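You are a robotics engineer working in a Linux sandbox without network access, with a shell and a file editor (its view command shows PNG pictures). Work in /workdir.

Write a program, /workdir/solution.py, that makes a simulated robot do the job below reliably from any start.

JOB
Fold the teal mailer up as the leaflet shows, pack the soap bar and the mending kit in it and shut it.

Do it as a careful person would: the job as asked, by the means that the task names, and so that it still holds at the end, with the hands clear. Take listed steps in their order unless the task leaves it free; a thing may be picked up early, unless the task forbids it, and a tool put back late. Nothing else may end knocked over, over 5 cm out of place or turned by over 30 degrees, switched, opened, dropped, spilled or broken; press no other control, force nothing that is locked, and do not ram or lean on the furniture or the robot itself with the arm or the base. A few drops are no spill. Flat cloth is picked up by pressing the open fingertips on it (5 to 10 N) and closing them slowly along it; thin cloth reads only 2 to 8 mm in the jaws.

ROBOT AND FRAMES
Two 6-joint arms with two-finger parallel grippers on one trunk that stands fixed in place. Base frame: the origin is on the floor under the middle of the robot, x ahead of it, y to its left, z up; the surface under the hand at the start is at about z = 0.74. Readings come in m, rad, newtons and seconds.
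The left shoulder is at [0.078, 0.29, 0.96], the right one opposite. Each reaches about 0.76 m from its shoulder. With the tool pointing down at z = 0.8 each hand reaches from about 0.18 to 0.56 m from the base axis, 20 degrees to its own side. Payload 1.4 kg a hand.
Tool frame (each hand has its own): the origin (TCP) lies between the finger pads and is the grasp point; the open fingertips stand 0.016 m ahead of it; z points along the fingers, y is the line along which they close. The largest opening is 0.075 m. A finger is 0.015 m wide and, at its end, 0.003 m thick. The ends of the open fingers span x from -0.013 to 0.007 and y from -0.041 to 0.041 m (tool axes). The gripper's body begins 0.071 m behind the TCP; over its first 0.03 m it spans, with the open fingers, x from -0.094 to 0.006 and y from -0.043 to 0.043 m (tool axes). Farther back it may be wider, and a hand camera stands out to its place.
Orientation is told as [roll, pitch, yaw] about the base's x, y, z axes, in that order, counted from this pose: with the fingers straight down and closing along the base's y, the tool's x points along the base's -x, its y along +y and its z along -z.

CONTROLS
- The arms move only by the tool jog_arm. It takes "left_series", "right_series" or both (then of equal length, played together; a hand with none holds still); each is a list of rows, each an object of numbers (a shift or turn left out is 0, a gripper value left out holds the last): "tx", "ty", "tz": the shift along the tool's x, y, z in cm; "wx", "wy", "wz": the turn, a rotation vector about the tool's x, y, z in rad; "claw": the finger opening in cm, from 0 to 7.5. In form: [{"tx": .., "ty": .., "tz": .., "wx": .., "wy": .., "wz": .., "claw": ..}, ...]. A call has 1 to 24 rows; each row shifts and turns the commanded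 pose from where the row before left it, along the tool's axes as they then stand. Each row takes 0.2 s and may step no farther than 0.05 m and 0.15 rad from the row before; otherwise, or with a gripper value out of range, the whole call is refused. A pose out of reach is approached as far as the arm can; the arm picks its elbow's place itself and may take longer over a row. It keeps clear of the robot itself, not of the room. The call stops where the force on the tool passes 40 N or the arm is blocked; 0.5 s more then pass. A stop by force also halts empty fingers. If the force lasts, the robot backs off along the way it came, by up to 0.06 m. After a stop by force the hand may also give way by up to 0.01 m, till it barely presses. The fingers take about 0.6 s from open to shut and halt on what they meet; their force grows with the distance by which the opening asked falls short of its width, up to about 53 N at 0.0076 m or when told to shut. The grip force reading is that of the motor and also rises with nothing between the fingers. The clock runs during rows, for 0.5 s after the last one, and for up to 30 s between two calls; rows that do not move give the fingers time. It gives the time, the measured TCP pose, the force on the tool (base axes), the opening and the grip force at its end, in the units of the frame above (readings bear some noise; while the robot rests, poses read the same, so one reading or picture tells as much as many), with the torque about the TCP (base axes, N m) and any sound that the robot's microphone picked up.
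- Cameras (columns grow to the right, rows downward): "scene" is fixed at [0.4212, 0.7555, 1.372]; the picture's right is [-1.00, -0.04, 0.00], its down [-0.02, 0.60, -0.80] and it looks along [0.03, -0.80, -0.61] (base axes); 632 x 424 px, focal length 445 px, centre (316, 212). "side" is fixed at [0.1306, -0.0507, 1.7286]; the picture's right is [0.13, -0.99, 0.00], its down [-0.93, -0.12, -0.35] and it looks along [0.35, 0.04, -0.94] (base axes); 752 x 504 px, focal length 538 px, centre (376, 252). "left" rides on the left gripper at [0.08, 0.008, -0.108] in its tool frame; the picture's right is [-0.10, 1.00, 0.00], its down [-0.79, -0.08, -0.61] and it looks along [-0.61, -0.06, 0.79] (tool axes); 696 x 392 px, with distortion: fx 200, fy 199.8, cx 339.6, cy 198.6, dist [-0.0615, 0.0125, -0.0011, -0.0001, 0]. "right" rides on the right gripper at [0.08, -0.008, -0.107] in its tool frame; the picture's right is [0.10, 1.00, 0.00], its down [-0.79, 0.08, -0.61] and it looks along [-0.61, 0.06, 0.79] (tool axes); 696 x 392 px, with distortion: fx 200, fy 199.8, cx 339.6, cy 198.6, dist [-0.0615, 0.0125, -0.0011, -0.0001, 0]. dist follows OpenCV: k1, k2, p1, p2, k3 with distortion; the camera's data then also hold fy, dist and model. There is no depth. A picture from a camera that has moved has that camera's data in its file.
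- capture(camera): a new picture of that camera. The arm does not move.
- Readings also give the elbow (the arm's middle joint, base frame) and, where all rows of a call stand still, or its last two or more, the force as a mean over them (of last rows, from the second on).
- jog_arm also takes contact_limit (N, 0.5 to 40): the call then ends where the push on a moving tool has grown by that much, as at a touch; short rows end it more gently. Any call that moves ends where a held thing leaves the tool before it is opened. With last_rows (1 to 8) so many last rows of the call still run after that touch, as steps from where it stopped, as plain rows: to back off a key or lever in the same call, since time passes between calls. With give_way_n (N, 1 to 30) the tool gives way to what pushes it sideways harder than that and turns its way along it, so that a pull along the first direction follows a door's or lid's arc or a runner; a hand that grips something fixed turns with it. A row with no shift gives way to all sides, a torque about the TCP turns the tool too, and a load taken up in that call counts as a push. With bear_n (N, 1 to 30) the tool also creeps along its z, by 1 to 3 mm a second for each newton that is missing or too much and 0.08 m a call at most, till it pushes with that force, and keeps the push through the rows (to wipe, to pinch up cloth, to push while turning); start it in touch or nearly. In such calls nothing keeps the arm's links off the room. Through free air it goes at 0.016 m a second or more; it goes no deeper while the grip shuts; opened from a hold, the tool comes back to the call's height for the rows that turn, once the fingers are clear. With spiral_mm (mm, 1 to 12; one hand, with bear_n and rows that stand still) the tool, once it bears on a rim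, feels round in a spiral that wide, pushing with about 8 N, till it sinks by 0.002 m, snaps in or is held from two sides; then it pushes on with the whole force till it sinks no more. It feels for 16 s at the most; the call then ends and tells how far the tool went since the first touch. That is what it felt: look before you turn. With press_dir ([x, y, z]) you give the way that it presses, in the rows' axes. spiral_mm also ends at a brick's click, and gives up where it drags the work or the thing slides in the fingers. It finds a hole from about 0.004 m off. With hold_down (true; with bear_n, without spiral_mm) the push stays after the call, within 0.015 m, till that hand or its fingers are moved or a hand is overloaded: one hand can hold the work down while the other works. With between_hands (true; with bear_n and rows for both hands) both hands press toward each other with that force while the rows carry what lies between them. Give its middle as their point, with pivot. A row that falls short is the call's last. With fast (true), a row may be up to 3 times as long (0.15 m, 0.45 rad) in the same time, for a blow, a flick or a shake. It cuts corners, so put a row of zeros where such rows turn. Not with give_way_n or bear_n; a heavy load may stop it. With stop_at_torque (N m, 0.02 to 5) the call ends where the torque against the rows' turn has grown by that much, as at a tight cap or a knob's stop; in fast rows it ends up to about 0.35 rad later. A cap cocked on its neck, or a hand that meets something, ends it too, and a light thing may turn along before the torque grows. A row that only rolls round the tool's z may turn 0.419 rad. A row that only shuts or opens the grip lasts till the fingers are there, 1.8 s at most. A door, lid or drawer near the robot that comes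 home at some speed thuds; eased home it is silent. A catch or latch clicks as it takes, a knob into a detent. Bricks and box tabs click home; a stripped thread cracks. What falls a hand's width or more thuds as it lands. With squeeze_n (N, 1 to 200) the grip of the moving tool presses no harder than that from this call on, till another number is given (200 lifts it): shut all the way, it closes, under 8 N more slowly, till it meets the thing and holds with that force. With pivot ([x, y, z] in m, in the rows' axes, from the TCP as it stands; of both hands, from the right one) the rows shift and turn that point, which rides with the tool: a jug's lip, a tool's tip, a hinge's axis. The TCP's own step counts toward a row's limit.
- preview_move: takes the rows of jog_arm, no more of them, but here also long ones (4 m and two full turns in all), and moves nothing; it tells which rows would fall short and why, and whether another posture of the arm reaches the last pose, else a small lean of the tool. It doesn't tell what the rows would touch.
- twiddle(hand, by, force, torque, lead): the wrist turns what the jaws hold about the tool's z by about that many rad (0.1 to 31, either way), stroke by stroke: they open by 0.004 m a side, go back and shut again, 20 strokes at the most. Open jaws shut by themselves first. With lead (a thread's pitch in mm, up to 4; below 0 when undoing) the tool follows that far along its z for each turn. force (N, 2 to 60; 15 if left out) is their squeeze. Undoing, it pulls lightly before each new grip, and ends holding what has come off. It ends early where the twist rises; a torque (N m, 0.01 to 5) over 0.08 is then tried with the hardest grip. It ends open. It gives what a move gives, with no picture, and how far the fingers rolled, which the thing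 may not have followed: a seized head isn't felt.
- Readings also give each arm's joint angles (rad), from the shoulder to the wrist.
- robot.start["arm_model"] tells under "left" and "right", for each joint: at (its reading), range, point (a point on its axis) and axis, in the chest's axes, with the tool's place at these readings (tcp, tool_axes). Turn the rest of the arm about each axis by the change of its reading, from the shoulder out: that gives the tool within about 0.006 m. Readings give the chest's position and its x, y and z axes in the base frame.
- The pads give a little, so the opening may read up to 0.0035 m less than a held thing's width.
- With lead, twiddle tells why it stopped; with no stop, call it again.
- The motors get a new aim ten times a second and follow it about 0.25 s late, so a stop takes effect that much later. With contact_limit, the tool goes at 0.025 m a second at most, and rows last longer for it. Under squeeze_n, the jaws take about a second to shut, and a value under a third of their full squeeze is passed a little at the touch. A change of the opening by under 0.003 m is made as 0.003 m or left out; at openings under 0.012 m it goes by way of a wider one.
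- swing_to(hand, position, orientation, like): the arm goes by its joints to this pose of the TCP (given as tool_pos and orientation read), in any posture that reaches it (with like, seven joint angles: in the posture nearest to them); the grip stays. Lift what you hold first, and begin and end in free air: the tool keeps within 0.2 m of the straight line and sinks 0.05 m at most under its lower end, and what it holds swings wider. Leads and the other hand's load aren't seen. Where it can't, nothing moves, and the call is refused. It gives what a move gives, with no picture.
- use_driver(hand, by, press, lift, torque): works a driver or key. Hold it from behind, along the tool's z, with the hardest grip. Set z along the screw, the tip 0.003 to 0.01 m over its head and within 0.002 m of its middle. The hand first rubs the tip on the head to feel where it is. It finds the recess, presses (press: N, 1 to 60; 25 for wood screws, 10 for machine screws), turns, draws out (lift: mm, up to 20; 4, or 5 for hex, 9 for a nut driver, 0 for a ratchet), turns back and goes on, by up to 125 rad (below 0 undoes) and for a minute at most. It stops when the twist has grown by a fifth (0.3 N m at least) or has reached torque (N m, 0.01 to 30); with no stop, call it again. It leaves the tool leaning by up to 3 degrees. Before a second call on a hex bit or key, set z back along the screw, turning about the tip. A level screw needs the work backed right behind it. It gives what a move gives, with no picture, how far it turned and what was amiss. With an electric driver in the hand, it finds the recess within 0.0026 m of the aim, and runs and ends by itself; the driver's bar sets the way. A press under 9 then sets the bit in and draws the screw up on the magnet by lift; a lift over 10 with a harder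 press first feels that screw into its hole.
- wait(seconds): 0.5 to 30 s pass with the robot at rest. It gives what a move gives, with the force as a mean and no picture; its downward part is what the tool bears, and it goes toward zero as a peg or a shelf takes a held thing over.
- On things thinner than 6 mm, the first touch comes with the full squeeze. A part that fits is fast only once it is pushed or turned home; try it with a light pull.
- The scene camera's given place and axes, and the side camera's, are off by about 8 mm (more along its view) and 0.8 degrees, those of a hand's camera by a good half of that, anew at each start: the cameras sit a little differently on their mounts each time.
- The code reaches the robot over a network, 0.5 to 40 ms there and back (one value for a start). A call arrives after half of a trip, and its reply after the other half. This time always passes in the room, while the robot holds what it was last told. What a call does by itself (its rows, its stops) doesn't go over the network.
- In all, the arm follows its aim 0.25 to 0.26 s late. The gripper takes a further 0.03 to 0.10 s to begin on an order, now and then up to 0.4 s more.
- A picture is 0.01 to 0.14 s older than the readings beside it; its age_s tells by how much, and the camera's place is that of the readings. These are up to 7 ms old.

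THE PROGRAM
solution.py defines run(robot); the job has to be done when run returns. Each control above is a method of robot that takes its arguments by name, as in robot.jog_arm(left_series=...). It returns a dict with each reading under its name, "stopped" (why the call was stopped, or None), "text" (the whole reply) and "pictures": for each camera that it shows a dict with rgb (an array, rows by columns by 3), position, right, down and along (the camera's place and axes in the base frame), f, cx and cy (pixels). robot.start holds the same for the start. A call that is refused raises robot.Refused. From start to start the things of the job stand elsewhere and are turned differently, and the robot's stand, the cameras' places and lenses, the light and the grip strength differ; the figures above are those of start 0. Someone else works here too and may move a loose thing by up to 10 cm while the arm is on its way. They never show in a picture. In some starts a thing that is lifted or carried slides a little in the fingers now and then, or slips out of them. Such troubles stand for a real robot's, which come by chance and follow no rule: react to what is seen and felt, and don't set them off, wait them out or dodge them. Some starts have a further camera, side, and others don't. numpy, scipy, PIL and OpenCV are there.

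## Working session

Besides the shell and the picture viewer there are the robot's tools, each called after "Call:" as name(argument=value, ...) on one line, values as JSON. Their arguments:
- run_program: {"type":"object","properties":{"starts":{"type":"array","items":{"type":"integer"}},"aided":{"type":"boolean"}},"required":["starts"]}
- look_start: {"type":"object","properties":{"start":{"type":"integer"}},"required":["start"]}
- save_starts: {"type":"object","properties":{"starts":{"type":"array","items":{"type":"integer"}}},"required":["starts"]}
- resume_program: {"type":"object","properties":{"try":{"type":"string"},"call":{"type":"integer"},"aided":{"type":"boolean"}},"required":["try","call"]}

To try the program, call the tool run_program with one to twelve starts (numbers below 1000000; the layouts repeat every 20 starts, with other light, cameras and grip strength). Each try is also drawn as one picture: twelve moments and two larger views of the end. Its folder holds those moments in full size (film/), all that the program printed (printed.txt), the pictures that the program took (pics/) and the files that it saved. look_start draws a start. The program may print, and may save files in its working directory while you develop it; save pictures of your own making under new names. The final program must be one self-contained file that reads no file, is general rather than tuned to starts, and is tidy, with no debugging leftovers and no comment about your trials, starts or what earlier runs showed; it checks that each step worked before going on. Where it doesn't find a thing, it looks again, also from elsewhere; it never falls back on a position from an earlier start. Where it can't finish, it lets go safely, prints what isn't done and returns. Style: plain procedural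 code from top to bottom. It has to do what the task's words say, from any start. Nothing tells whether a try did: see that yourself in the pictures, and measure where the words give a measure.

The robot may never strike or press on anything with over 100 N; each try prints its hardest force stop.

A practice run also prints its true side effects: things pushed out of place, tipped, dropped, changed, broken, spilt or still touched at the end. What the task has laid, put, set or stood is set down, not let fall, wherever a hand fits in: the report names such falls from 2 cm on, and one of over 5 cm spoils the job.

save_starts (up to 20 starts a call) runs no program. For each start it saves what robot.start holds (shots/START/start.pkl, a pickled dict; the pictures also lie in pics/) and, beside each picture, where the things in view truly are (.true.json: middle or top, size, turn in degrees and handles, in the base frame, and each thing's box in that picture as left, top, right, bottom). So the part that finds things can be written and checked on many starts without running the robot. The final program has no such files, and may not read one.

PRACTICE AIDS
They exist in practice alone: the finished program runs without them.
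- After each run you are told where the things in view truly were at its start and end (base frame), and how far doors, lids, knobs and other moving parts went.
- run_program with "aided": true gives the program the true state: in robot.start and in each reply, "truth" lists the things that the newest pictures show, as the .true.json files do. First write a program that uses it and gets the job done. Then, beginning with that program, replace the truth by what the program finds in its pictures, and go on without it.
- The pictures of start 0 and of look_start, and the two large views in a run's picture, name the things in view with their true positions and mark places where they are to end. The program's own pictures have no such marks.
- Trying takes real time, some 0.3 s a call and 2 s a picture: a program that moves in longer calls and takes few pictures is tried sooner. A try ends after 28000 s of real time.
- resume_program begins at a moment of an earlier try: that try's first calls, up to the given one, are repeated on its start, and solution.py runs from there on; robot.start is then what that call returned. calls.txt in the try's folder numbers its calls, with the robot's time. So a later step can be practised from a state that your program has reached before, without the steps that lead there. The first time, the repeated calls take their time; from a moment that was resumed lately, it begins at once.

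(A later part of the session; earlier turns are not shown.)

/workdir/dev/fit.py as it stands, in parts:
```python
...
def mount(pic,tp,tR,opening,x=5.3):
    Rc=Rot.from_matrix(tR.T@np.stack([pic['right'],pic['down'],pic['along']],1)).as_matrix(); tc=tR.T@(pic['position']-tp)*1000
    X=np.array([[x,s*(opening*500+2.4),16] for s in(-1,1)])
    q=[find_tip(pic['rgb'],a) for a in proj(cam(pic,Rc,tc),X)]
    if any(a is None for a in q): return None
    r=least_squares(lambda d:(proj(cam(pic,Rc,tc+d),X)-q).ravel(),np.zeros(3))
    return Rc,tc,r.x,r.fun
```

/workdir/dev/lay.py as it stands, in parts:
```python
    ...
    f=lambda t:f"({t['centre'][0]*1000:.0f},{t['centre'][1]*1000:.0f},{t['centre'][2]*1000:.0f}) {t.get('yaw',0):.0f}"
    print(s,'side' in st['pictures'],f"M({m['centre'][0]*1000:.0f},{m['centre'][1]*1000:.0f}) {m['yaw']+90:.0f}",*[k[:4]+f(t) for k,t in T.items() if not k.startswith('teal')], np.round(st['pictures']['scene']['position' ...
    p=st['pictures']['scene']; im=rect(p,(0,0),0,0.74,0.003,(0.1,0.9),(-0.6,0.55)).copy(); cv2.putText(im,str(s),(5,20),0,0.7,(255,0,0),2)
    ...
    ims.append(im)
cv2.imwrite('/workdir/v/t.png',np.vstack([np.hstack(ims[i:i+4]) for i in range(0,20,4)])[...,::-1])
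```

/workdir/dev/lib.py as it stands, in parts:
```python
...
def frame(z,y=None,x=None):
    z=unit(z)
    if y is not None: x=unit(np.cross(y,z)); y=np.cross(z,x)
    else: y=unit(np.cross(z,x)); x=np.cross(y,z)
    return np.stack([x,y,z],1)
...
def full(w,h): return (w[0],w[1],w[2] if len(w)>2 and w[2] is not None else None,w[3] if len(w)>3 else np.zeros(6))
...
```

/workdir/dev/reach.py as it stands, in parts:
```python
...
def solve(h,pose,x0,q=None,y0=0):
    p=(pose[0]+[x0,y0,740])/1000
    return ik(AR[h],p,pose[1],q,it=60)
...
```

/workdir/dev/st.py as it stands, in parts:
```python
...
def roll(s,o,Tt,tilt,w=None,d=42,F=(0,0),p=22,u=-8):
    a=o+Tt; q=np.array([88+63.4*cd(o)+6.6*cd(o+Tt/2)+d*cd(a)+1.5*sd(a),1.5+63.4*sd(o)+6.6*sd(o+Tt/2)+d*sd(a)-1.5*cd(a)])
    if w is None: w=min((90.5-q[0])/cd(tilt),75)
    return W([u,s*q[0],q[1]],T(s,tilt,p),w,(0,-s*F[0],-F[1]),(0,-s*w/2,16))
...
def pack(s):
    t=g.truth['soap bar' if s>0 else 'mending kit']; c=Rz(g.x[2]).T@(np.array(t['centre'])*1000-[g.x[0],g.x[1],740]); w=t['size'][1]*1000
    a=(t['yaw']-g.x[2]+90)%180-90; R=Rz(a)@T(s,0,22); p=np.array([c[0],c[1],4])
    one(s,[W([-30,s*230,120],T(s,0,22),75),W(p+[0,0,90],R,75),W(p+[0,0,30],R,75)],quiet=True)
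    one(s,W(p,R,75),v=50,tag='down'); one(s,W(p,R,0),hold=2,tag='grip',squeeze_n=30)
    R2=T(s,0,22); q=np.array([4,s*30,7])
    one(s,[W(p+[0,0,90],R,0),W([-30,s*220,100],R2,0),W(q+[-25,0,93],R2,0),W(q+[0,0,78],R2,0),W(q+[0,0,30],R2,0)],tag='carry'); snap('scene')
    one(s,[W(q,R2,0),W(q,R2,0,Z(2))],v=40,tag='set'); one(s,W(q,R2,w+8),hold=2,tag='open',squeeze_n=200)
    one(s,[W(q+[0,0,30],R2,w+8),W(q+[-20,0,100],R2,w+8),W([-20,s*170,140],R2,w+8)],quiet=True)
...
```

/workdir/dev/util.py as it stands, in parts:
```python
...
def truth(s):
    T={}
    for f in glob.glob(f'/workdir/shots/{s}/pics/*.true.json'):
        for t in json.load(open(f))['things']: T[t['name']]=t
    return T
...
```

```bash
mkdir -p /workdir/dev/p; cd /workdir/dev/p; cat > a_base.py <<'E'
"""Fold the teal mailer, pack the soap bar and the mending kit in it, and shut it.

Lengths are in mm, angles in degrees (joint angles in rad) and forces in N. Places are given in
the mailer's frame unless said otherwise: its origin is on the table under the middle of the
mailer's floor, u points toward the lid, v to the left and z up. A hand, or a side of the mailer,
is named by its sign s: +1 is left and -1 is right.
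"""
import itertools
import re
from collections import namedtuple
from types import SimpleNamespace

import cv2
import numpy as np
from scipy.ndimage import map_coordinates
from scipy.optimize import least_squares
from scipy.spatial.transform import Rotation

LEFT, RIGHT = 1, -1
SIDES = (LEFT, RIGHT)
HAND = {LEFT: "left", RIGHT: "right"}
TABLE_Z = 740.0
DOWN = np.diag([-1.0, 1.0, -1.0])

S = SimpleNamespace()  # what the program knows of the robot and of the things


class Trouble(Exception):
    """A step cannot go on as planned."""


# ---------------------------------------------------------------- geometry

def sind(a):
    return np.sin(np.radians(a))


def cosd(a):
    return np.cos(np.radians(a))


def vec(*a):
    return np.array(a, float)


def unit(a):
    return a / (np.linalg.norm(a, axis=-1, keepdims=True) + 1e-12)


def rot(rotvec):
    return cv2.Rodrigues(np.asarray(rotvec, float))[0]


def rotvec(axes):
    return cv2.Rodrigues(np.ascontiguousarray(axes))[0].ravel()


def rx(a):
    return rot([np.radians(a), 0, 0])


def ry(a):
    return rot([0, np.radians(a), 0])


def rz(a):
    return rot([0, 0, np.radians(a)])


def to_base(p, belief=None):
    """A place in the mailer's frame, told in the base frame."""
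    x, y, yaw = (S.belief if belief is None else belief)[:3]
    return p @ rz(yaw).T + vec(x, y, TABLE_Z)


def from_base(p, belief=None):
    """A place in the base frame, told in the mailer's frame."""
    x, y, yaw = (S.belief if belief is None else belief)[:3]
    return (p - vec(x, y, TABLE_Z)) @ rz(yaw)


# ---------------------------------------------------------------- the mailer's shape

CARD = 3.0
Panel = namedtuple("Panel", "name parent hinge axis outline")


def rectangle(u0, u1, v0, v1):
    return [(u0, v0), (u1, v0), (u1, v1), (u0, v1)]


def list_panels():
    """The panels of the flat blank, each after the one that it hangs on."""
    tuck = [(222, 72.5), (259, 72.5), (273, 67), (279, 53)]
    ear = [(58, 85), (114, 85), (113.5, 110), (99, 135), (61, 135), (58, 132)]
    wing = [(120, 77), (124.5, 95), (132, 105), (143, 115), (164, 131), (197, 131), (215.5, 77)]
    inner = [(-51.5, 158), (51.5, 158), (48.5, 220), (-48.5, 220)]
    rows = [("floor", None, (0, 0), (0, 1), rectangle(-54, 54, -88, 88)),
            ("front", "floor", (-54, 0), (0, 1), rectangle(-116.5, -54, -85, 85)),
            ("back", "floor", (54, 0), (0, -1), rectangle(54, 117, -85, 85)),
            ("lid", "back", (117, 0), (0, -1), rectangle(117, 222, -77, 77)),
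            ("tuck", "lid", (222, 0), (0, -1), tuck + [(u, -v) for u, v in tuck[::-1]])]
    for s in SIDES:
        for name, parent, hinge, outline in (
                ("front ear", "front", 85, [(-u, v) for u, v in ear]),
                ("back ear", "back", 85, ear),
                ("wing", "lid", 77, wing),
                ("outer", "floor", 88, rectangle(-55.5, 55.5, 88, 151.4)),
                ("top", ("outer", s), 151.4, rectangle(-52, 52, 151.4, 158)),
                ("inner", ("top", s), 158, inner)):
            rows.append(((name, s), parent, (0, s * hinge), (s, 0), [(u, s * v) for u, v in outline]))
    return [Panel(name, parent, vec(*hinge, CARD / 2), vec(*axis, 0), vec(*outline))
            for name, parent, hinge, axis, outline in rows]


PANELS = list_panels()
INDEX = {panel.name: k for k, panel in enumerate(PANELS)}


def describe_panels():
    """Each panel's bounding planes, points along its rims, and the creases that move it."""
    planes, rims, moved_by = [], [], np.eye(len(PANELS), dtype=bool)
    for k, panel in enumerate(PANELS):
        if panel.parent:
            moved_by[k] |= moved_by[INDEX[panel.parent]]
        creases = [p for p in PANELS[1:] if panel.name in (p.name, p.parent)]
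        corners = np.c_[panel.outline, np.zeros(len(panel.outline))]
        faces = [(0, 0, 1, CARD, True), (0, 0, -1, 0, True)]
        for a, b in zip(corners, np.roll(corners, -1, 0)):
            along = unit(b - a)
            out = np.cross(along, [0, 0, 1])
            out *= np.sign(out @ (a - corners.mean(0)))
            creased = any(abs(along @ p.axis) > 0.999 and abs(out @ (a - p.hinge)) < 0.1 for p in creases)
            faces.append((*out, out @ a + 0.8 * creased, creased))
            count = int(np.linalg.norm(b - a) / 6)
            for i, z in itertools.product(range(count), (0, CARD)):
                rims.append((*(a + (b - a) * (i + 0.5) / count + 0.8 * creased * out + [0, 0, z]), *along, k))
        planes.append(vec(*faces))
    return planes, vec(*rims), moved_by


PLANES, RIMS, MOVED_BY = describe_panels()


def panel_frames(folds):
    """Axes and origins that carry the flat panels to where these folds put them."""
    axes, origins = np.tile(np.eye(3), (len(PANELS), 1, 1)), np.zeros((len(PANELS), 3))
    for k, panel in enumerate(PANELS[1:], 1):
        parent, turn = INDEX[panel.parent], rot(panel.axis * np.radians(folds[k]))
        axes[k] = axes[parent] @ turn
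        origins[k] = axes[parent] @ (panel.hinge - turn @ panel.hinge) + origins[parent]
    return axes, origins


def panel_corners(folds):
    return [np.c_[panel.outline, np.full(len(panel.outline), CARD / 2)] @ axes.T + origin
            for panel, axes, origin in zip(PANELS, *panel_frames(folds))]


def panel_points(folds):
    """Points spread over the faces of all panels."""
    return np.vstack([c.mean(0) + share * (points - c.mean(0)) for c in panel_corners(folds)
                      for share, points in ((0.8, c), (0.8, (c + np.roll(c, 1, 0)) / 2), (0.35, c))])


def fold(name):
    return S.folds[INDEX[name]]


# ---------------------------------------------------------------- the arms

JOINTS = [0, 1, 3, 4, 5, 6]  # the joints that move, among the seven that are read
STIFFNESS = vec(75, 72, 75, 10, 10, 10)  # N m per rad
FRICTION_LAG = np.radians([0.22, 0.75, 0.65, 0.47, 0.42, 0.27])
TIP = vec(0, 0, 16)

# The belief holds the mailer's x, y and yaw and, for each arm, the errors of its joints (6), of
# its shoulder's place (3), of its camera's axes (3) and place (3), and its shoulder's lean (2).
ARM_PART = {LEFT: slice(3, 20), RIGHT: slice(20, 37)}
ARM_DOUBT = vec(*[1.2] * 6, *[5] * 3, *[0.5] * 3, *[0.8] * 3, 1, 1)
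ARM_DRIFT = vec(*[0.04] * 3, *[0.08] * 3, *[0.15] * 3, *[0] * 8)

Pose = namedtuple("Pose", "place axes opening wrench")


def read_arm(start, s):
    model, chest = start["arm_model"][HAND[s]], vec(*start["chest position"])
    return SimpleNamespace(
        rest=vec(*model["at"])[JOINTS], range=vec(*model["range"])[JOINTS],
        points=(vec(*model["point"])[JOINTS] + chest) * 1000, axes=unit(vec(*model["axis"])[JOINTS]),
        tool=(vec(*model["tcp"]) + chest) * 1000, tool_axes=rot(rotvec_of(vec(*model["tool_axes"]).T)))


def rotvec_of(rounded_axes):
    return Rotation.from_matrix(rounded_axes).as_rotvec()


def forward(s, joints):
    """The TCP's place and axes in the base frame, and the Jacobian there."""
    arm, turn, shift, axes, points = S.arms[s], np.eye(3), np.zeros(3), [], []
    for axis, point, angle in zip(arm.axes, arm.points, joints - arm.rest):
        axes.append(turn @ axis)
        points.append(turn @ point + shift)
        turn = turn @ rot(axis * angle)
        shift = points[-1] - turn @ point
    place = turn @ arm.tool + shift
    return place, turn @ arm.tool_axes, np.vstack([np.cross(axes, place - vec(*points)).T, vec(*axes).T])


def inverse(s, place, axes, joints):
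    """Joints for a pose, and by how much the fingertips miss it. At a joint's end the tool leans."""
    low, high = S.arms[s].range.T + vec(0.05, -0.05)[:, None]
    for _ in range(40):
        p, a, jacobian = forward(s, joints)
        jacobian[:3] += np.cross(jacobian[3:].T, a @ TIP).T
        jacobian[3:] *= 30
        error = np.r_[place + axes @ TIP - p - a @ TIP, 30 * rotvec(axes @ a.T)]
        free = np.ones(6)
        for _ in range(2):
            usable = jacobian * free
            step = np.linalg.solve(usable.T @ usable + np.eye(6), usable.T @ error)
            free[((joints <= low) & (step < 0)) | ((joints >= high) & (step > 0))] = 0
        if abs(step).max() < 2e-5:
            break
        joints = np.clip(joints + step * min(1, 0.3 / abs(step).max()), low, high)
    return joints, np.linalg.norm(error[:3]) + 0.3 * np.linalg.norm(error[3:])


def read_tool(s, reply):
    axes = Rotation.from_euler("xyz", reply[HAND[s] + "_orientation"]).as_matrix() @ DOWN
    return vec(*reply[HAND[s] + "_tool_pos"]) * 1000, axes


def read_joints(s):
    """The model's joint angles for the tool pose that was read last."""
    place, axes = read_tool(s, S.reply)
    joints = vec(*S.reply[HAND[s] + "_joint angles"])[JOINTS]
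    for _ in range(4):
        p, a, jacobian = forward(s, joints)
        joints = joints + np.linalg.lstsq(jacobian, np.r_[place - p, rotvec(axes @ a.T)], rcond=1e-6)[0]
    return joints


def joint_errors(s, joints, belief):
    """How far the links lie from what the motors read: fixed offsets, and the wrist's sag."""
    _, axes, jacobian = forward(s, joints)
    lift = jacobian[2] + np.cross(jacobian[3:].T, axes @ vec(-40, 0, -110))[:, 2]
    return np.radians(belief[ARM_PART[s]][:6] - 0.0066 * lift * vec(0, 0, 0, 1, 1, 0))


def shoulder(s, belief):
    """The turn and shift that carry the model's arm to where the true arm stands."""
    errors, origin = belief[ARM_PART[s]], S.arms[s].points[0]
    lean = rot(np.radians([errors[15], errors[16], 0]))
    return lean, origin - lean @ origin + errors[6:9]


def tool_pose(s, joints, belief):
    place, axes, _ = forward(s, joints + joint_errors(s, joints, belief))
    lean, shift = shoulder(s, belief)
    return from_base(lean @ place + shift, belief), rz(-belief[2]) @ lean @ axes


def joints_for(s, place, axes, near):
    lean, shift = shoulder(s, S.belief)
    joints, miss = inverse(s, (to_base(place) - shift) @ lean, lean.T @ rz(S.belief[2]) @ axes,
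                           near + joint_errors(s, near, S.belief))
    return joints - joint_errors(s, joints, S.belief), miss


def pose(point, axes, opening=0, force=(0, 0, 0), tip=TIP):
    """The pose that brings a point of the fingers (tip, in tool axes) to a place, pushing with a force."""
    lever = axes @ vec(*tip)
    return Pose(vec(*point) - lever, axes, opening, np.r_[force, np.cross(lever, force) / 1000])


def shifted(p, *by):
    """A pose moved by some way, without its push."""
    return p._replace(place=p.place + vec(*by), wrench=np.zeros(6))


def turned(p, centre, turn):
    return p._replace(place=centre + turn @ (p.place - centre), axes=turn @ p.axes)


def upright(s, tilt=0, pitch=0):
    """Jaws closing along v; the wrist tilted to its own side and pitched toward the robot."""
    return rx(-s * tilt) @ ry(-pitch) @ DOWN


def leaning(s, lean, toward, spin):
    """The wrist leant toward a bearing (0 the robot, 90 its own side), and spun about the fingers."""
    return rz(-s * toward) @ ry(-lean) @ rz(s * (toward + spin)) @ DOWN


def aim(s):
    """The pose that a hand was last sent to."""
    arm = S.arms[s]
    return Pose(*tool_pose(s, arm.aim, S.belief), arm.opening, arm.wrench)


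def fingertips(s):
    place, axes = tool_pose(s, read_joints(s), S.belief)
    return place + axes @ TIP


def opening(s):
    return S.reply[HAND[s] + "_opening"] * 1000


def call(control, **arguments):
    try:
        reply = getattr(S.robot, control)(**arguments)
    except S.robot.Refused as why:
        raise Trouble(f"the robot refused a call: {why}") from None
    if "left_tool_pos" in reply:
        S.reply = reply
    S.clicks += sum(line.count("click") for line in reply["text"].splitlines() if "heard" in line)
    return reply


def command(s):
    """Joint commands that make a soft arm stay at its aim against friction and give its push."""
    arm, yaw = S.arms[s], rz(S.belief[2])
    wrench = np.r_[yaw @ arm.wrench[:3] / 1000, yaw @ arm.wrench[3:]]
    joints = arm.aim + forward(s, arm.aim)[2].T @ wrench / STIFFNESS + arm.lag
    return np.clip(joints, arm.range[:, 0] + 0.005, arm.range[:, 1] - 0.005)


def move(paths, speed=150, turn=0.7, rest=0, **options):
    """Take the hands through their lists of poses, in step with each other."""
    paths = {s: [path] if isinstance(path, Pose) else path for s, path in paths.items()}
    plan, last = {s: [] for s in paths}, {s: aim(s) for s in paths}
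    before = {s: dict(vars(S.arms[s])) for s in paths}
    for i in range(max(map(len, paths.values()))):
        goals = {s: path[min(i, len(path) - 1)] for s, path in paths.items()}
        count = int(np.ceil(max(rows_needed(s, last[s], goals[s], speed, turn) for s in paths)))
        for (s, b), row in itertools.product(goals.items(), range(count)):
            arm, a, t = S.arms[s], last[s], (row + 1) / count
            joints, miss = joints_for(s, a.place + t * (b.place - a.place),
                                      a.axes @ rot(t * rotvec(a.axes.T @ b.axes)), arm.aim)
            if miss > 6:
                for side in paths:
                    vars(S.arms[side]).update(before[side])
                raise Trouble(f"a pose is out of the {HAND[s]} arm's reach")
            arm.lag = np.clip(arm.lag + 6 * (joints - arm.aim), -FRICTION_LAG, FRICTION_LAG)
            arm.aim, arm.wrench = joints, a.wrench + t * (b.wrench - a.wrench)
            arm.opening = a.opening + t * (b.opening - a.opening)
            plan[s].append((command(s), arm.opening))
        last = goals
    play({s: rows + rows[-1:] * rest for s, rows in plan.items()}, **options)


def rows_needed(s, a, b, speed, turn):
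    near = joints_for(s, a.place, a.axes, S.arms[s].aim)[0]
    far = joints_for(s, b.place, b.axes, near)[0]
    return max(1, np.linalg.norm(b.place - a.place) / (0.2 * speed), abs(far - near).max() / (0.2 * turn),
               np.linalg.norm(rotvec(a.axes.T @ b.axes)) / min(0.2 * turn, 0.1),
               np.linalg.norm(b.wrench[:3] - a.wrench[:3]) / 3)


def play(plan, **options):
    """Send planned joint commands and openings as rows of jog_arm."""
    while any(plan.values()):
        series = {HAND[s] + "_series": [row_to(s, *step) for step in steps[:24]] for s, steps in plan.items()}
        reply = call("jog_arm", **series, **options)
        if not reply["stopped"] and "short" not in reply["text"]:
            plan = {s: steps[24:] for s, steps in plan.items()}
            continue
        # A stop leaves both arms' commands where the arms are.
        slipped = re.search(r"row (\d+)", reply["text"]) if "left the tool" in str(reply["stopped"]) else None
        length = max(map(len, plan.values()))
        for s, arm in S.arms.items():
            steps = plan.get(s, [(arm.sent, arm.opening)] * length)
            arm.sent, arm.adrift = read_joints(s), True
            if slipped:
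                steps = steps[min(int(slipped[1]), length) - 1:]
                plan[s] = [(arm.sent + t * (steps[0][0] - arm.sent), steps[0][1]) for t in (0.2, 0.4, 0.6, 0.8)] + steps
            else:
                arm.aim, arm.wrench, arm.lag, arm.opening = arm.sent, np.zeros(6), np.zeros(6), min(opening(s), 75)
        if not slipped:
            raise Trouble(f"a move was cut short: {reply['stopped'] or 'a row fell short'}")


def row_to(s, joints, claw):
    (a, a_axes, _), (b, b_axes, _) = forward(s, S.arms[s].sent), forward(s, joints)
    S.arms[s].sent = joints
    values = (*((b - a) @ a_axes / 10), *rotvec(a_axes.T @ b_axes), np.clip(claw, 0, 75) / 10)
    return dict(zip(("tx", "ty", "tz", "wx", "wy", "wz", "claw"), map(float, values)))


def realign(s):
    """Rows are steps, so errors stay: tell a hand in free air its commanded pose outright."""
    arm = S.arms[s]
    place, axes, _ = forward(s, arm.sent)
    call("swing_to", hand=HAND[s], position=(place / 1000).tolist(), like=np.insert(arm.sent, 2, 0).tolist(),
         orientation=Rotation.from_matrix(axes @ DOWN).as_euler("xyz").tolist())
    arm.adrift = False


E
cat > b_see.py <<'E'
# ---------------------------------------------------------------- seeing the mailer

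def make_view(picture, s=None):
    """A picture without distortion and with its colours sorted; s names a hand's camera."""
    rgb, f, centre = picture["rgb"], picture["f"], vec(picture["cx"], picture["cy"])
    if "dist" in picture:
        lens = vec((f, 0, centre[0]), (0, picture["fy"], centre[1]), (0, 0, 1))
        rgb = cv2.remap(rgb, *cv2.initUndistortRectifyMap(lens, vec(*picture["dist"]), None, lens * [1, f / picture["fy"], 1],
                                                          rgb.shape[1::-1], cv2.CV_32FC1), cv2.INTER_CUBIC)
    red, green, blue = cv2.split(cv2.GaussianBlur(rgb.astype(np.float32), (0, 0), 0.6))
    tint, warmth = (green - red) / (green + red + 20), (red - blue) / (red + blue + 10)
    teal, wood = tint > 0.1, (warmth > 0.1) & (red > 80)
    wood_colour = np.median(rgb[wood], 0) if wood.any() else vec(200, 165, 120)
    bare = (red > 0.42 * wood_colour[0]) & (warmth > 0.55 * (wood_colour[0] - wood_colour[2]) / (wood_colour[0] + wood_colour[2]))
    unknown = cv2.morphologyEx((~teal & ~bare).astype(np.uint8), cv2.MORPH_OPEN, np.ones((7, 7)))
    hidden = cv2.dilate(unknown, np.ones((5, 5))) > 0
    axes = rot(rotvec_of(np.stack([picture["right"], picture["down"], picture["along"]], 1)))
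    return SimpleNamespace(
        side=s, rgb=rgb, f=f, centre=centre, wood=wood_colour, excess=green - red, tint=tint, hidden=hidden,
        evidence=(1.0 * teal - (bare & ~teal)).astype(np.float32), given=(vec(*picture["position"]) * 1000, axes),
        joints=read_joints(s) if s else None)


def take(camera):
    """A new view from the hand on a side, or from a fixed camera given by its name."""
    name = HAND.get(camera, camera)
    return make_view(call("capture", camera=name)["pictures"][name], camera if camera in SIDES else None)


def camera_pose(view, belief):
    if not view.side:
        return from_base(view.given[0], belief), rz(-belief[2]) @ view.given[1]
    place, axes = tool_pose(view.side, view.joints, belief)
    errors, (offset, turn) = belief[ARM_PART[view.side]], S.arms[view.side].mount
    return place + axes @ (offset + errors[12:15]), axes @ rot(np.radians(errors[9:12])) @ turn


def project(view, camera, points):
    local = (points - camera[0]) @ camera[1]
    return view.f * local[..., :2] / np.maximum(local[..., 2:], 5) + view.centre


def sample(image, pixels, outside=0):
    return map_coordinates(image, [pixels[..., 1], pixels[..., 0]], order=int(image.dtype != bool), cval=outside)


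def cast(frames, origin, rays):
    """For each ray: how far off it meets the mailer, on which panel, and whether it is teal there."""
    depth, owner, teal = np.full(len(rays), 1e4), np.full(len(rays), -1), np.zeros(len(rays), bool)
    for k, (planes, axes, shift) in enumerate(zip(PLANES, *frames)):
        normals = planes[:, :3] @ axes.T
        rate = normals @ rays.T + 1e-9
        reach = (planes[:, 3] - normals @ (origin - shift))[:, None] / rate
        entries = np.where(rate < 0, reach, -1e4)
        entry = entries.max(0)
        hit = (entry > 0) & (entry < depth) & (entry < np.where(rate > 0, reach, 1e4).min(0))
        depth[hit], owner[hit], teal[hit] = entry[hit], k, planes[entries[:, hit].argmax(0), 4]
    return depth, owner, teal


def expected_edges(view, camera, frames):
    """Rim points where teal should end in a view: places, panels, pixels and outward normals."""
    panel = RIMS[:, 6].astype(int)
    points = np.einsum("nij,nj->ni", frames[0][panel], RIMS[:, :3]) + frames[1][panel]
    pixels = project(view, camera, points)
    keep = ~sample(view.hidden, pixels, True) & ((points - camera[0]) @ camera[1][:, 2] > 20)
    points, panel, pixels = points[keep], panel[keep], pixels[keep]
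    along = np.einsum("nij,nj->ni", frames[0][panel], RIMS[keep, 3:6])
    normals = unit(project(view, camera, points + along) - pixels) @ vec((0, 1), (-1, 0))
    beside = (np.vstack([pixels - 0.5 * normals, pixels + 0.5 * normals]) - view.centre) / view.f
    rays = unit(np.c_[beside, np.ones(len(beside))]) @ camera[1].T
    depth, owner, teal = (a.reshape(2, -1) for a in cast(frames, camera[0], rays))
    own = owner == panel
    clear = own | (depth > np.linalg.norm(points - camera[0], axis=1) - 4)
    keep = own.any(0) & clear.all(0) & (teal[0] != teal[1])
    return points[keep], panel[keep], pixels[keep], (normals * np.where(teal[0], 1, -1)[:, None])[keep]


def match_edges(view, pixels, normals, radius):
    """How far along its normal each expected edge is found, and how plain it is there (0 to 1)."""
    steps = np.arange(-radius - 2, radius + 2.1, 0.5)
    lines = pixels[:, None] + steps[:, None] * normals[:, None]
    excess, tint = sample(view.excess, lines), sample(view.tint, lines)
    drop = excess[:, :-4] - excess[:, 4:]
    left, here, right = drop[:, 1:-3], drop[:, 2:-2], drop[:, 3:-1]
    plain = np.clip(here / (0.5 * abs(excess[:, :-8]) + 10), 0, 1)
    plain *= (here >= left) & (here >= right) & (np.maximum(tint[:, :-8], tint[:, 2:-6]) > 0.1)
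    plain *= ~sample(view.hidden, lines[:, 4:-4], True)
    best = np.arange(len(pixels)), (plain * np.exp(-0.5 * (steps[4:-4] / radius) ** 2)).argmax(1)
    between = (left - right)[best] / np.minimum((left - 2 * here + right)[best], -1e-3)
    return steps[4:-4][best[1]] + np.clip(between, -1, 1) / 4, plain[best]


def camera_gradient(view, belief):
    """How a camera's place and axes (in degrees) change with each entry of the belief."""
    place, axes = camera_pose(view, belief)
    gradient = np.zeros((6, len(belief)))
    for i in np.r_[0:3, ARM_PART[view.side]]:
        p, a = camera_pose(view, belief + 0.1 * np.eye(len(belief))[i])
        gradient[:, i] = np.r_[p - place, np.degrees(rotvec(a @ axes.T))] / 0.1
    return gradient


def fitted_camera(view, fit):
    place, axes = camera_pose(view, fit.belief)
    return place + view.wobble[:3], rot(np.radians(view.wobble[3:])) @ axes


def refine(views, fit, radii, ignored=()):
    """Draw the belief and the folds to the edges in the views, searching ever more narrowly."""
    n, m = len(fit.belief), len(PANELS)
    weights = np.zeros((n + m + 6 * len(views),) * 2)
    weights[:n, :n] = np.linalg.inv(fit.prior_doubt)
    weights[n:, n:] = np.diag(np.r_[fit.fold_doubt, ([0.5] * 3 + [0.15] * 3) * len(views)] ** -2.0)
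    used = ~MOVED_BY[:, list(ignored)].any(1)
    for radius in radii:
        frames = panel_frames(fit.folds)
        hinges = np.einsum("nij,nj->ni", frames[0], [p.hinge for p in PANELS]) + frames[1]
        hinge_axes = np.einsum("nij,nj->ni", frames[0], [p.axis for p in PANELS])
        rows, misses, strengths, panels = [], [], [], []
        for k, view in enumerate(views):
            camera = fitted_camera(view, fit)
            points, panel, pixels, normals = (a[used[e[1]]] for e in [expected_edges(view, camera, frames)] for a in e)
            miss, plain = match_edges(view, pixels, normals, radius)
            local = (points - camera[0]) @ camera[1]
            slope = np.c_[normals, -(normals * local[:, :2]).sum(1) / local[:, 2]] * view.f / local[:, 2:] @ camera[1].T
            by_camera = -np.c_[slope, np.radians(np.cross(points - camera[0], slope))]
            by_fold = np.radians((np.cross(hinge_axes, points[:, None] - hinges) * slope[:, None]).sum(2))
            row = np.zeros((len(points), len(weights)))
            row[:, :n], row[:, n + 1:n + m] = by_camera @ view.gradient, (by_fold * MOVED_BY[panel])[:, 1:]
            row[:, n + m + 6 * k:][:, :6] = by_camera
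            rows.append(row), misses.append(miss), strengths.append(plain), panels.append(panel)
        rows, misses, strengths, panels = map(np.concatenate, (rows, misses, strengths, panels))
        pull = weights @ np.concatenate([fit.prior - fit.belief, fit.prior_folds - fit.folds] + [-v.wobble for v in views])
        step = np.zeros(len(weights))
        for scale in np.array([0.8, 0.5, 0.35, 0.3]) * max(radius, 2.5):
            trust = (strengths > 0.3) * strengths / (1 + ((misses - rows @ step) / scale) ** 2) ** 2 / max(2, radius / 2) ** 2
            information = weights + rows.T * trust @ rows
            step = np.linalg.solve(information, pull + rows.T @ (trust * misses))
        fit.belief, fit.folds = fit.belief + step[:n], fit.folds + step[n:n + m]
        for view, wobble in zip(views, step[n + m:].reshape(-1, 6)):
            view.wobble = view.wobble + wobble
    agrees = (strengths > 0.3) & (abs(misses - rows @ step) < 1.5)
    fit.doubt = np.linalg.inv(information)[:n, :n]
    fit.expected, fit.found = np.bincount(panels, minlength=m), np.bincount(panels[agrees], minlength=m)


def outline_score(view, camera, folds):
    """Teal pixels less bare ones within the outline that the mailer would have."""
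    mask = np.zeros(view.evidence.shape, np.uint8)
    for corners in panel_corners(folds):
        cv2.fillConvexPoly(mask, (project(view, camera, corners) * 8).astype(np.int32), 1, shift=3)
    return cv2.mean(view.evidence, mask)[0] * cv2.countNonZero(mask)


def edge_score(view, camera, folds):
    miss, plain = match_edges(view, *expected_edges(view, camera, panel_frames(folds))[2:], 2.5)
    return (np.minimum(2 * plain, 1) / (1 + (miss / 2.5) ** 4) - 0.45).sum()


def scan_fold(views, fit, k, low, high):
    """Try one crease at all angles of a range and keep the angle that explains the views best."""
    cameras = [fitted_camera(view, fit) for view in views]
    angles = np.r_[fit.folds[k], np.arange(low, high + 1, 4.0)]
    trials = np.tile(fit.folds, (len(angles), 1))
    trials[:, k] = angles
    scores = vec(*(sum(outline_score(v, c, folds) for v, c in zip(views, cameras)) for folds in trials)) / 25
    likely = scores > scores.max() - 15
    for i in np.flatnonzero(likely):
        scores[i] += sum(edge_score(v, c, trials[i]) for v, c in zip(views, cameras))
    scores -= 4 * np.minimum(abs(angles - fit.prior_folds[k]) / 30, 1)
    fit.folds = trials[np.where(likely, scores, -np.inf).argmax()]


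def fit_views(views, start, slack, loose):
    """Fit the model to hand views. slack is how far the mailer may have slid (mm); loose gives
    the creases that may have changed much, each with its range."""
    fit = SimpleNamespace(
        prior=start, belief=start.copy(), prior_folds=S.folds.copy(), folds=S.folds.copy(),
        fold_doubt=vec(*(2 if p.name[0] == "top" else 6 for p in PANELS)),
        prior_doubt=S.doubt + np.diag(np.r_[slack, slack, slack / 2, ARM_DRIFT, ARM_DRIFT] ** 2))
    for view in views:
        view.wobble, view.gradient = np.zeros(6), camera_gradient(view, start)
    spread = max(np.sqrt(np.diag(v.gradient @ fit.prior_doubt @ v.gradient.T))[:3].max() for v in views)
    loose = sorted((INDEX[name], *limits) for name, limits in loose.items())
    refine(views, fit, [r for r in (32, 24, 16, 11, 7) if r < 2.5 * spread] + [7, 4], [k for k, _, _ in loose])
    for _ in range(2 if loose else 0):
        for k, low, high in loose:
            scan_fold(views, fit, k, low, high)
        for k, _, _ in loose:
            fit.prior_folds[k] = fit.folds[k]
        refine(views, fit, (5, 3))
    refine(views, fit, (4, 2.5, 2))
    return fit


def search_mailer(views, centre, reach):
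    """The mailer's x, y and yaw near a guess at which all of it lies on teal in the views."""
    points, best = panel_points(S.folds), vec(*centre)
    cameras = [camera_pose(view, np.r_[0, 0, 0, S.belief[3:]]) for view in views]
    for span, count in ((vec(*reach), 17), (vec(*reach) / 6, 9)):
        blur = max(span[:2]) / count / 3 + 1
        images = [cv2.GaussianBlur(view.evidence, (0, 0), blur) for view in views]
        xs, ys, yaws = (b + np.linspace(-r, r, count) for b, r in zip(best, span))
        shifts = vec(*itertools.product(xs, ys, [0]))
        scores = vec(*(sum(sample(image, project(view, camera, (points @ rz(yaw).T)[None] + shifts[:, None])).mean(1)
                           for view, camera, image in zip(views, cameras, images)) for yaw in yaws))
        i, j = np.unravel_index(scores.argmax(), scores.shape)
        best = np.r_[shifts[j, :2], yaws[i]]
    return best, scores.max()


def find_fingertip(view, guess):
    """The pixel at the end of a dark open finger, or None if it does not stand out."""
    x, y = int(guess[0]) - 20, int(guess[1]) - 14
    patch = cv2.resize(view.rgb[y:y + 48, x:x + 40].astype(np.float32), None, fx=4, fy=4)
    level = patch.max(2) + 1.5 * np.ptp(patch, axis=2)
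    _, labels, boxes, _ = cv2.connectedComponentsWithStats((level < np.percentile(level[120:], 20) + 55).astype(np.uint8))
    finger = np.bincount(labels[-1], minlength=2)[1:].argmax() + 1
    top = boxes[finger, cv2.CC_STAT_TOP]
    across = np.flatnonzero(labels[min(top + 8, 150)] == finger)
    if 2 <= top <= 120 and 10 < len(across) < 35:
        return vec(x + (across.mean() + 0.5) / 4 - 0.5, y + top / 4 - 0.5)
    return None


def mount_camera(s, views):
    """Correct the place of a hand's camera by where it shows the open fingertips."""
    offset, turn = S.arms[s].mount
    tips = vec(*((5.3, k * (opening(s) / 2 + 2.4), 16) for k in SIDES))
    found = [[p for p in (find_fingertip(view, guess) for view in views) if p is not None]
             for guess in project(views[0], (offset, turn), tips)]
    if not all(found):
        raise Trouble(f"the {HAND[s]} camera does not show its fingertips")
    pixels = vec(*(np.median(f, 0) for f in found))
    S.arms[s].mount = least_squares(lambda p: (project(views[0], (p, turn), tips) - pixels).ravel(), offset).x, turn


# ---------------------------------------------------------------- seeing the soap and the kit

ITEMS = {"soap bar": vec(85, 50, 19), "mending kit": vec(78, 48, 18)}
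BEARINGS = vec(*((cosd(a), sind(a)) for a in range(0, 360, 10)))


def item_mask(view, name):
    red, green, blue = cv2.split(cv2.GaussianBlur(view.rgb.astype(np.float32), (0, 0), 0.7) / view.wood + 0.02)
    if name == "soap bar":
        mask = (blue < 0.62 * green) & (green > 0.8 * red) & (green < 1.25 * red) & (red > 0.25)
    else:
        mask = (green < 0.6 * red) & (red > 0.22)
    return cv2.morphologyEx(mask.astype(np.uint8), cv2.MORPH_CLOSE, np.ones((5, 5)))


def spot_item(view, name):
    """Where a view shows an item lying flat: x, y and yaw in the base frame; None if nowhere."""
    size = ITEMS[name]
    camera = camera_pose(view, np.r_[0, 0, 0, S.belief[3:]])
    corners = vec(*itertools.product((-0.5, 0.5), (-0.5, 0.5), (0, 1))) * size
    best = (0.045 if view.side else 0.07, None)
    for contour in cv2.findContours(item_mask(view, name), cv2.RETR_EXTERNAL, cv2.CHAIN_APPROX_NONE)[0]:
        hull = cv2.convexHull(contour)[:, 0]
        ray = camera[1] @ np.r_[(contour[:, 0].mean(0) - view.centre) / view.f, 1]
        if cv2.contourArea(hull) < 150 or ray[2] > -0.2:
            continue
        start = camera[0] + ray * (size[2] / 2 - camera[0][2]) / ray[2]
        floor = CARD * (abs(from_base(start + [0, 0, TABLE_Z])[:2]) < (54, 85)).all()
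        extent = (hull @ BEARINGS.T).max(0) + 0.5

        def misfit(p):
            points = corners @ rz(p[2]).T + vec(p[0], p[1], floor)
            return (project(view, camera, points) @ BEARINGS.T).max(0) - extent

        for yaw in (0, 60, 120):
            result = least_squares(misfit, [*start[:2], yaw], max_nfev=15)
            error = np.sqrt(np.mean(result.fun ** 2) / cv2.contourArea(hull))
            if error < best[0] and 100 < result.x[0] < 700 and abs(result.x[1]) < 650:
                best = (error, result.x)
    return best[1]


E
cat > /workdir/dev/mk.sh <<'E'
#!/bin/bash
cat /workdir/dev/p/[a-z]_*.py > /workdir/dev/main.py
E
chmod +x /workdir/dev/mk.sh; cat > c_steps.py <<'E'
def begin(robot):
    S.robot, S.reply, S.clicks = robot, robot.start, 0
    S.arms = {s: read_arm(robot.start, s) for s in SIDES}
    S.belief, S.folds = np.zeros(37), np.zeros(len(PANELS))
    S.doubt = np.diag(np.r_[12, 12, 3, ARM_DOUBT, ARM_DOUBT] ** 2)
    for s, arm in S.arms.items():
        arm.aim = arm.sent = read_joints(s)
        arm.opening, arm.wrench, arm.lag, arm.adrift = 75, np.zeros(6), np.zeros(6), True
        place, axes = read_tool(s, robot.start)
        camera = make_view(robot.start["pictures"][HAND[s]], s).given
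        arm.mount = (camera[0] - place) @ axes, axes.T @ camera[1]
E
../mk.sh; cd ..; cat > draw.py <<'E'
import numpy as np, cv2, main as M
def overlay(view,cam,folds,z=2,crop=True):
    im=view.rgb.copy(); im[view.hidden]=im[view.hidden]//2+np.array([0,0,60],np.uint8)
    im=cv2.resize(im,None,fx=z,fy=z,interpolation=cv2.INTER_CUBIC)
    P,pan,px,n=M.expected_edges(view,cam,M.panel_frames(folds)); miss,pl=M.match_edges(view,px,n,2)
    for p,m,q in zip(px,miss,pl): cv2.circle(im,tuple(int(x) for x in ((p+0.5)*z-0.5)*16),14,(255,255,0) if q>0.3 and abs(m)<1.5 else (255,0,0),-1,cv2.LINE_AA,4)
    if crop and len(px):
        a=M.project(view,cam,np.vstack(M.panel_corners(folds)))*z; lo=np.maximum(a.min(0)-25,0).astype(int); hi=(a.max(0)+25).astype(int); im=im[lo[1]:hi[1],lo[0]:hi[0]]
    return im
def sheet(ims,path='/workdir/v/t.png',cols=3,w=520,h=390):
    out=[]
    for t,im in ims:
        k=min(w/im.shape[1],h/im.shape[0]); im=cv2.resize(im,None,fx=k,fy=k,interpolation=cv2.INTER_AREA)[:h,:w]; c=np.zeros((h,w,3),np.uint8); c[:im.shape[0],:im.shape[1]]=im
        cv2.putText(c,t,(4,16),0,0.55,(255,0,255),2); out.append(c)
    while len(out)%cols: out.append(0*out[0])
    cv2.imwrite(path,np.vstack([np.hstack(out[i:i+cols]) for i in range(0,len(out),cols)])[...,::-1])
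E
cat > t1.py <<'E'
import main as M, util, draw, time, numpy as np
from main import *
np.set_printoptions(suppress=True,precision=1,linewidth=200)
ims=[]
for n in range(20):
    st=util.start(n); T=util.truth(n); begin(SimpleNamespace(start=st)); t=T['teal mailer']; tr=vec(t['centre'][0]*1000,t['centre'][1]*1000,t['yaw']+90)
    V={k:make_view(p,{'left':1,'right':-1}.get(k)) for k,p in st['pictures'].items()}
    t0=time.time(); b,sc=search_mailer([V['scene']],(380,0,0),(200,260,90)); t1=time.time()
    o=f'{n} {b-tr} {sc:.2f} {t1-t0:.1f}s'
    for s in SIDES:
        m0=S.arms[s].mount[0].copy()
        try: mount_camera(s,[V[HAND[s]]]); o+=f' {S.arms[s].mount[0]-m0}'
        except Trouble: o+=' nomount'
    S.belief[:3]=b; vs=[V['left'],V['right']]; f=fit_views(vs,S.belief,1,{}); S.belief=f.belief
    o+=f' fit {f.found.sum()}/{f.expected.sum()} {f.belief[:3]-tr} fold{abs(f.folds).max():.0f} {time.time()-t1:.1f}s'
    for k in ITEMS:
        t=T[k]; tt=vec(t['centre'][0]*1000,t['centre'][1]*1000,t['yaw']); o+=' |'
        for c in V:
            p=spot_item(V[c],k); o+=' -' if p is None else f' {np.hypot(*(p-tt)[:2]):.0f}/{((p-tt)[2]+90)%180-90:.0f}'
    print(o)
    if n in(0,3,10): ims+=[(f'{n}',draw.overlay(v,fitted_camera(v,f),f.folds)) for v in vs]
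draw.sheet(ims)
E
python t1.py
```

```text
0 [  2.7 -13.5  -1.2] 0.83 0.1s [ 1.2  0.7 -1.4] [-8.7 -1.5 -1.1] fit 679/749 [ 1.4 -2.3 -0.9] fold1 0.2s | - 6/-0 - - | 17/0 - - -
1 [18.  -1.5 -1. ] 0.68 0.1s [ 0.5 -3.3 -1.6] [ 8.6  2.9 -9. ] fit 676/749 [ 5.1 -3.6  0.1] fold1 0.2s | 11/1 - - - | - - - -
2 [-4.7 -5.5 -0.8] 0.83 0.1s [ 3.8  2.8 -3. ] [ 8.5 -0.9 -3.3] fit 494/597 [ 1.2 -3.1 -1.1] fold1 0.1s | - - 14/-2 1/-1 | - - - 2/-1
3 [ 63.3 -50.3 100.2] 0.61 0.1s [-2.6  0.6  4.9] [-5.   4.6  5.9] fit 93/745 [ 52.1 -39.6  98.9] fold5 0.2s | 14/2 - - - | - - 24/-1 -
4 [ 62.3 -58.3 102.2] 0.68 0.1s [-3.  -3.6  9.1] [ 7.9  1.5 -1.9] fit 103/747 [ 60.4 -58.   99.3] fold7 0.2s | - - - - | - 28/-3 11/-5 -
5 [11.   2.2 -2.2] 0.79 0.1s [-3.7  2.2  1.9] [ 0.9 -7.4 -0. ] fit 837/888 [6.2 1.8 0.6] fold4 0.2s | 13/-1 - 8/0 - | - - - -
6 [15.  -8.8 -1. ] 0.82 0.1s nomount [-4.6 -0.6  0.4] fit 395/432 [ 5.1 -3.1 -0.6] fold1 0.2s | - - - 14/-1 | 23/1 6/0 - 15/-0
7 [ -1.  -33.    1.2] 0.86 0.1s [ 0.5  5.2 -0.9] [ 6.   1.  -6.1] fit 758/789 [ 2.3 -7.1  0.5] fold1 0.2s | - 5/-1 6/-1 - | 44/2 9/0 - 7/0
8 [ 29.   47.5 -99.8] 0.75 0.1s [ 4.9  3.9 -2. ] [ 1.2  1.7 -4.4] fit 86/575 [ 29.5  46.9 -97.9] fold6 0.2s | 12/-0 - - - | 25/-6 6/-3 - -
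9 [-9.3 10.3 -1.5] 0.91 0.1s [ 5.   3.6 -9. ] [  9.7  -3.3 -15.5] fit 689/740 [ 0.1  5.3 -1.5] fold2 0.2s | 9/-1 - - - | 13/-4 - - -
10 [ -20.    84.8 -114.5] 0.68 0.1s [ 3.8 -2.2 -5. ] [-1.8 -5.5 -1.9] fit 74/653 [ -20.    79.6 -111.9] fold1 0.2s | - - - - | - - - 12/-0
11 [ 3.3 -5.   1.8] 0.78 0.1s [-1.1  0.1 -4.1] [ 3.8  0.6 -4.5] fit 751/777 [-2.6 -2.7  1.8] fold2 0.2s | - - 9/1 - | 6/-1 - - -
12 [  58.    84.7 -100.2] 0.60 0.1s nomount [ 8.7 -1.8 -7.7] fit 85/597 [  63.8   77.1 -109.3] fold8 0.2s | - - - 15/-1 | - - - -
13 [  43.3   59.7 -100.8] 0.65 0.2s [-2.1  0.4  0.1] [-9.2  2.4  3.9] fit 114/734 [ 41.6  64.1 -99.9] fold2 0.2s | - 2/-1 - - | 14/-1 25/2 - -
14 [-6.3  8.  -0.2] 0.81 0.1s [ 1.3 -1.9 -4.2] [ 3.7  5.5 -4.9] fit 700/767 [-1.2  1.3 -0. ] fold2 0.2s | - - - 9/-1 | 6/0 - - -
15 [-1.3  6.   0.2] 0.80 0.1s [ 5.6  6.4 -6.4] [ 3.6 -2.5 -3.5] fit 720/771 [ 2.2  1.1 -0.8] fold1 0.3s | - - - - | 12/1 4/0 6/-3 -
16 [-2.   6.  -0.2] 0.82 0.1s [ 2.1  4.2 -2.8] [ 4.9  0.8 -3.8] fit 552/639 [5.1 2.6 0.2] fold1 0.2s | - - - 1/-1 | 10/-0 - - -
17 [-2.7 27.2 -1.5] 0.58 0.1s [ 1.1 -2.  -3.1] [ 1.2 -0.8 -3.7] fit 316/573 [-2.5 10.3 -0.9] fold2 0.1s | - - 13/-1 - | 38/-0 - - 11/0
18 [10.   8.   1.2] 0.81 0.1s nomount [-2.   3.3  6. ] fit 392/532 [7.4 4.4 0. ] fold2 0.2s | - - - 2/-1 | - - - -
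19 [-20.3 -12.3   1.2] 0.77 0.1s [-3.7 -1.2  2.8] [-0.9  3.5  3. ] fit 385/504 [-3.2  3.4  0.7] fold2 0.1s | - - - - | - - - -
```

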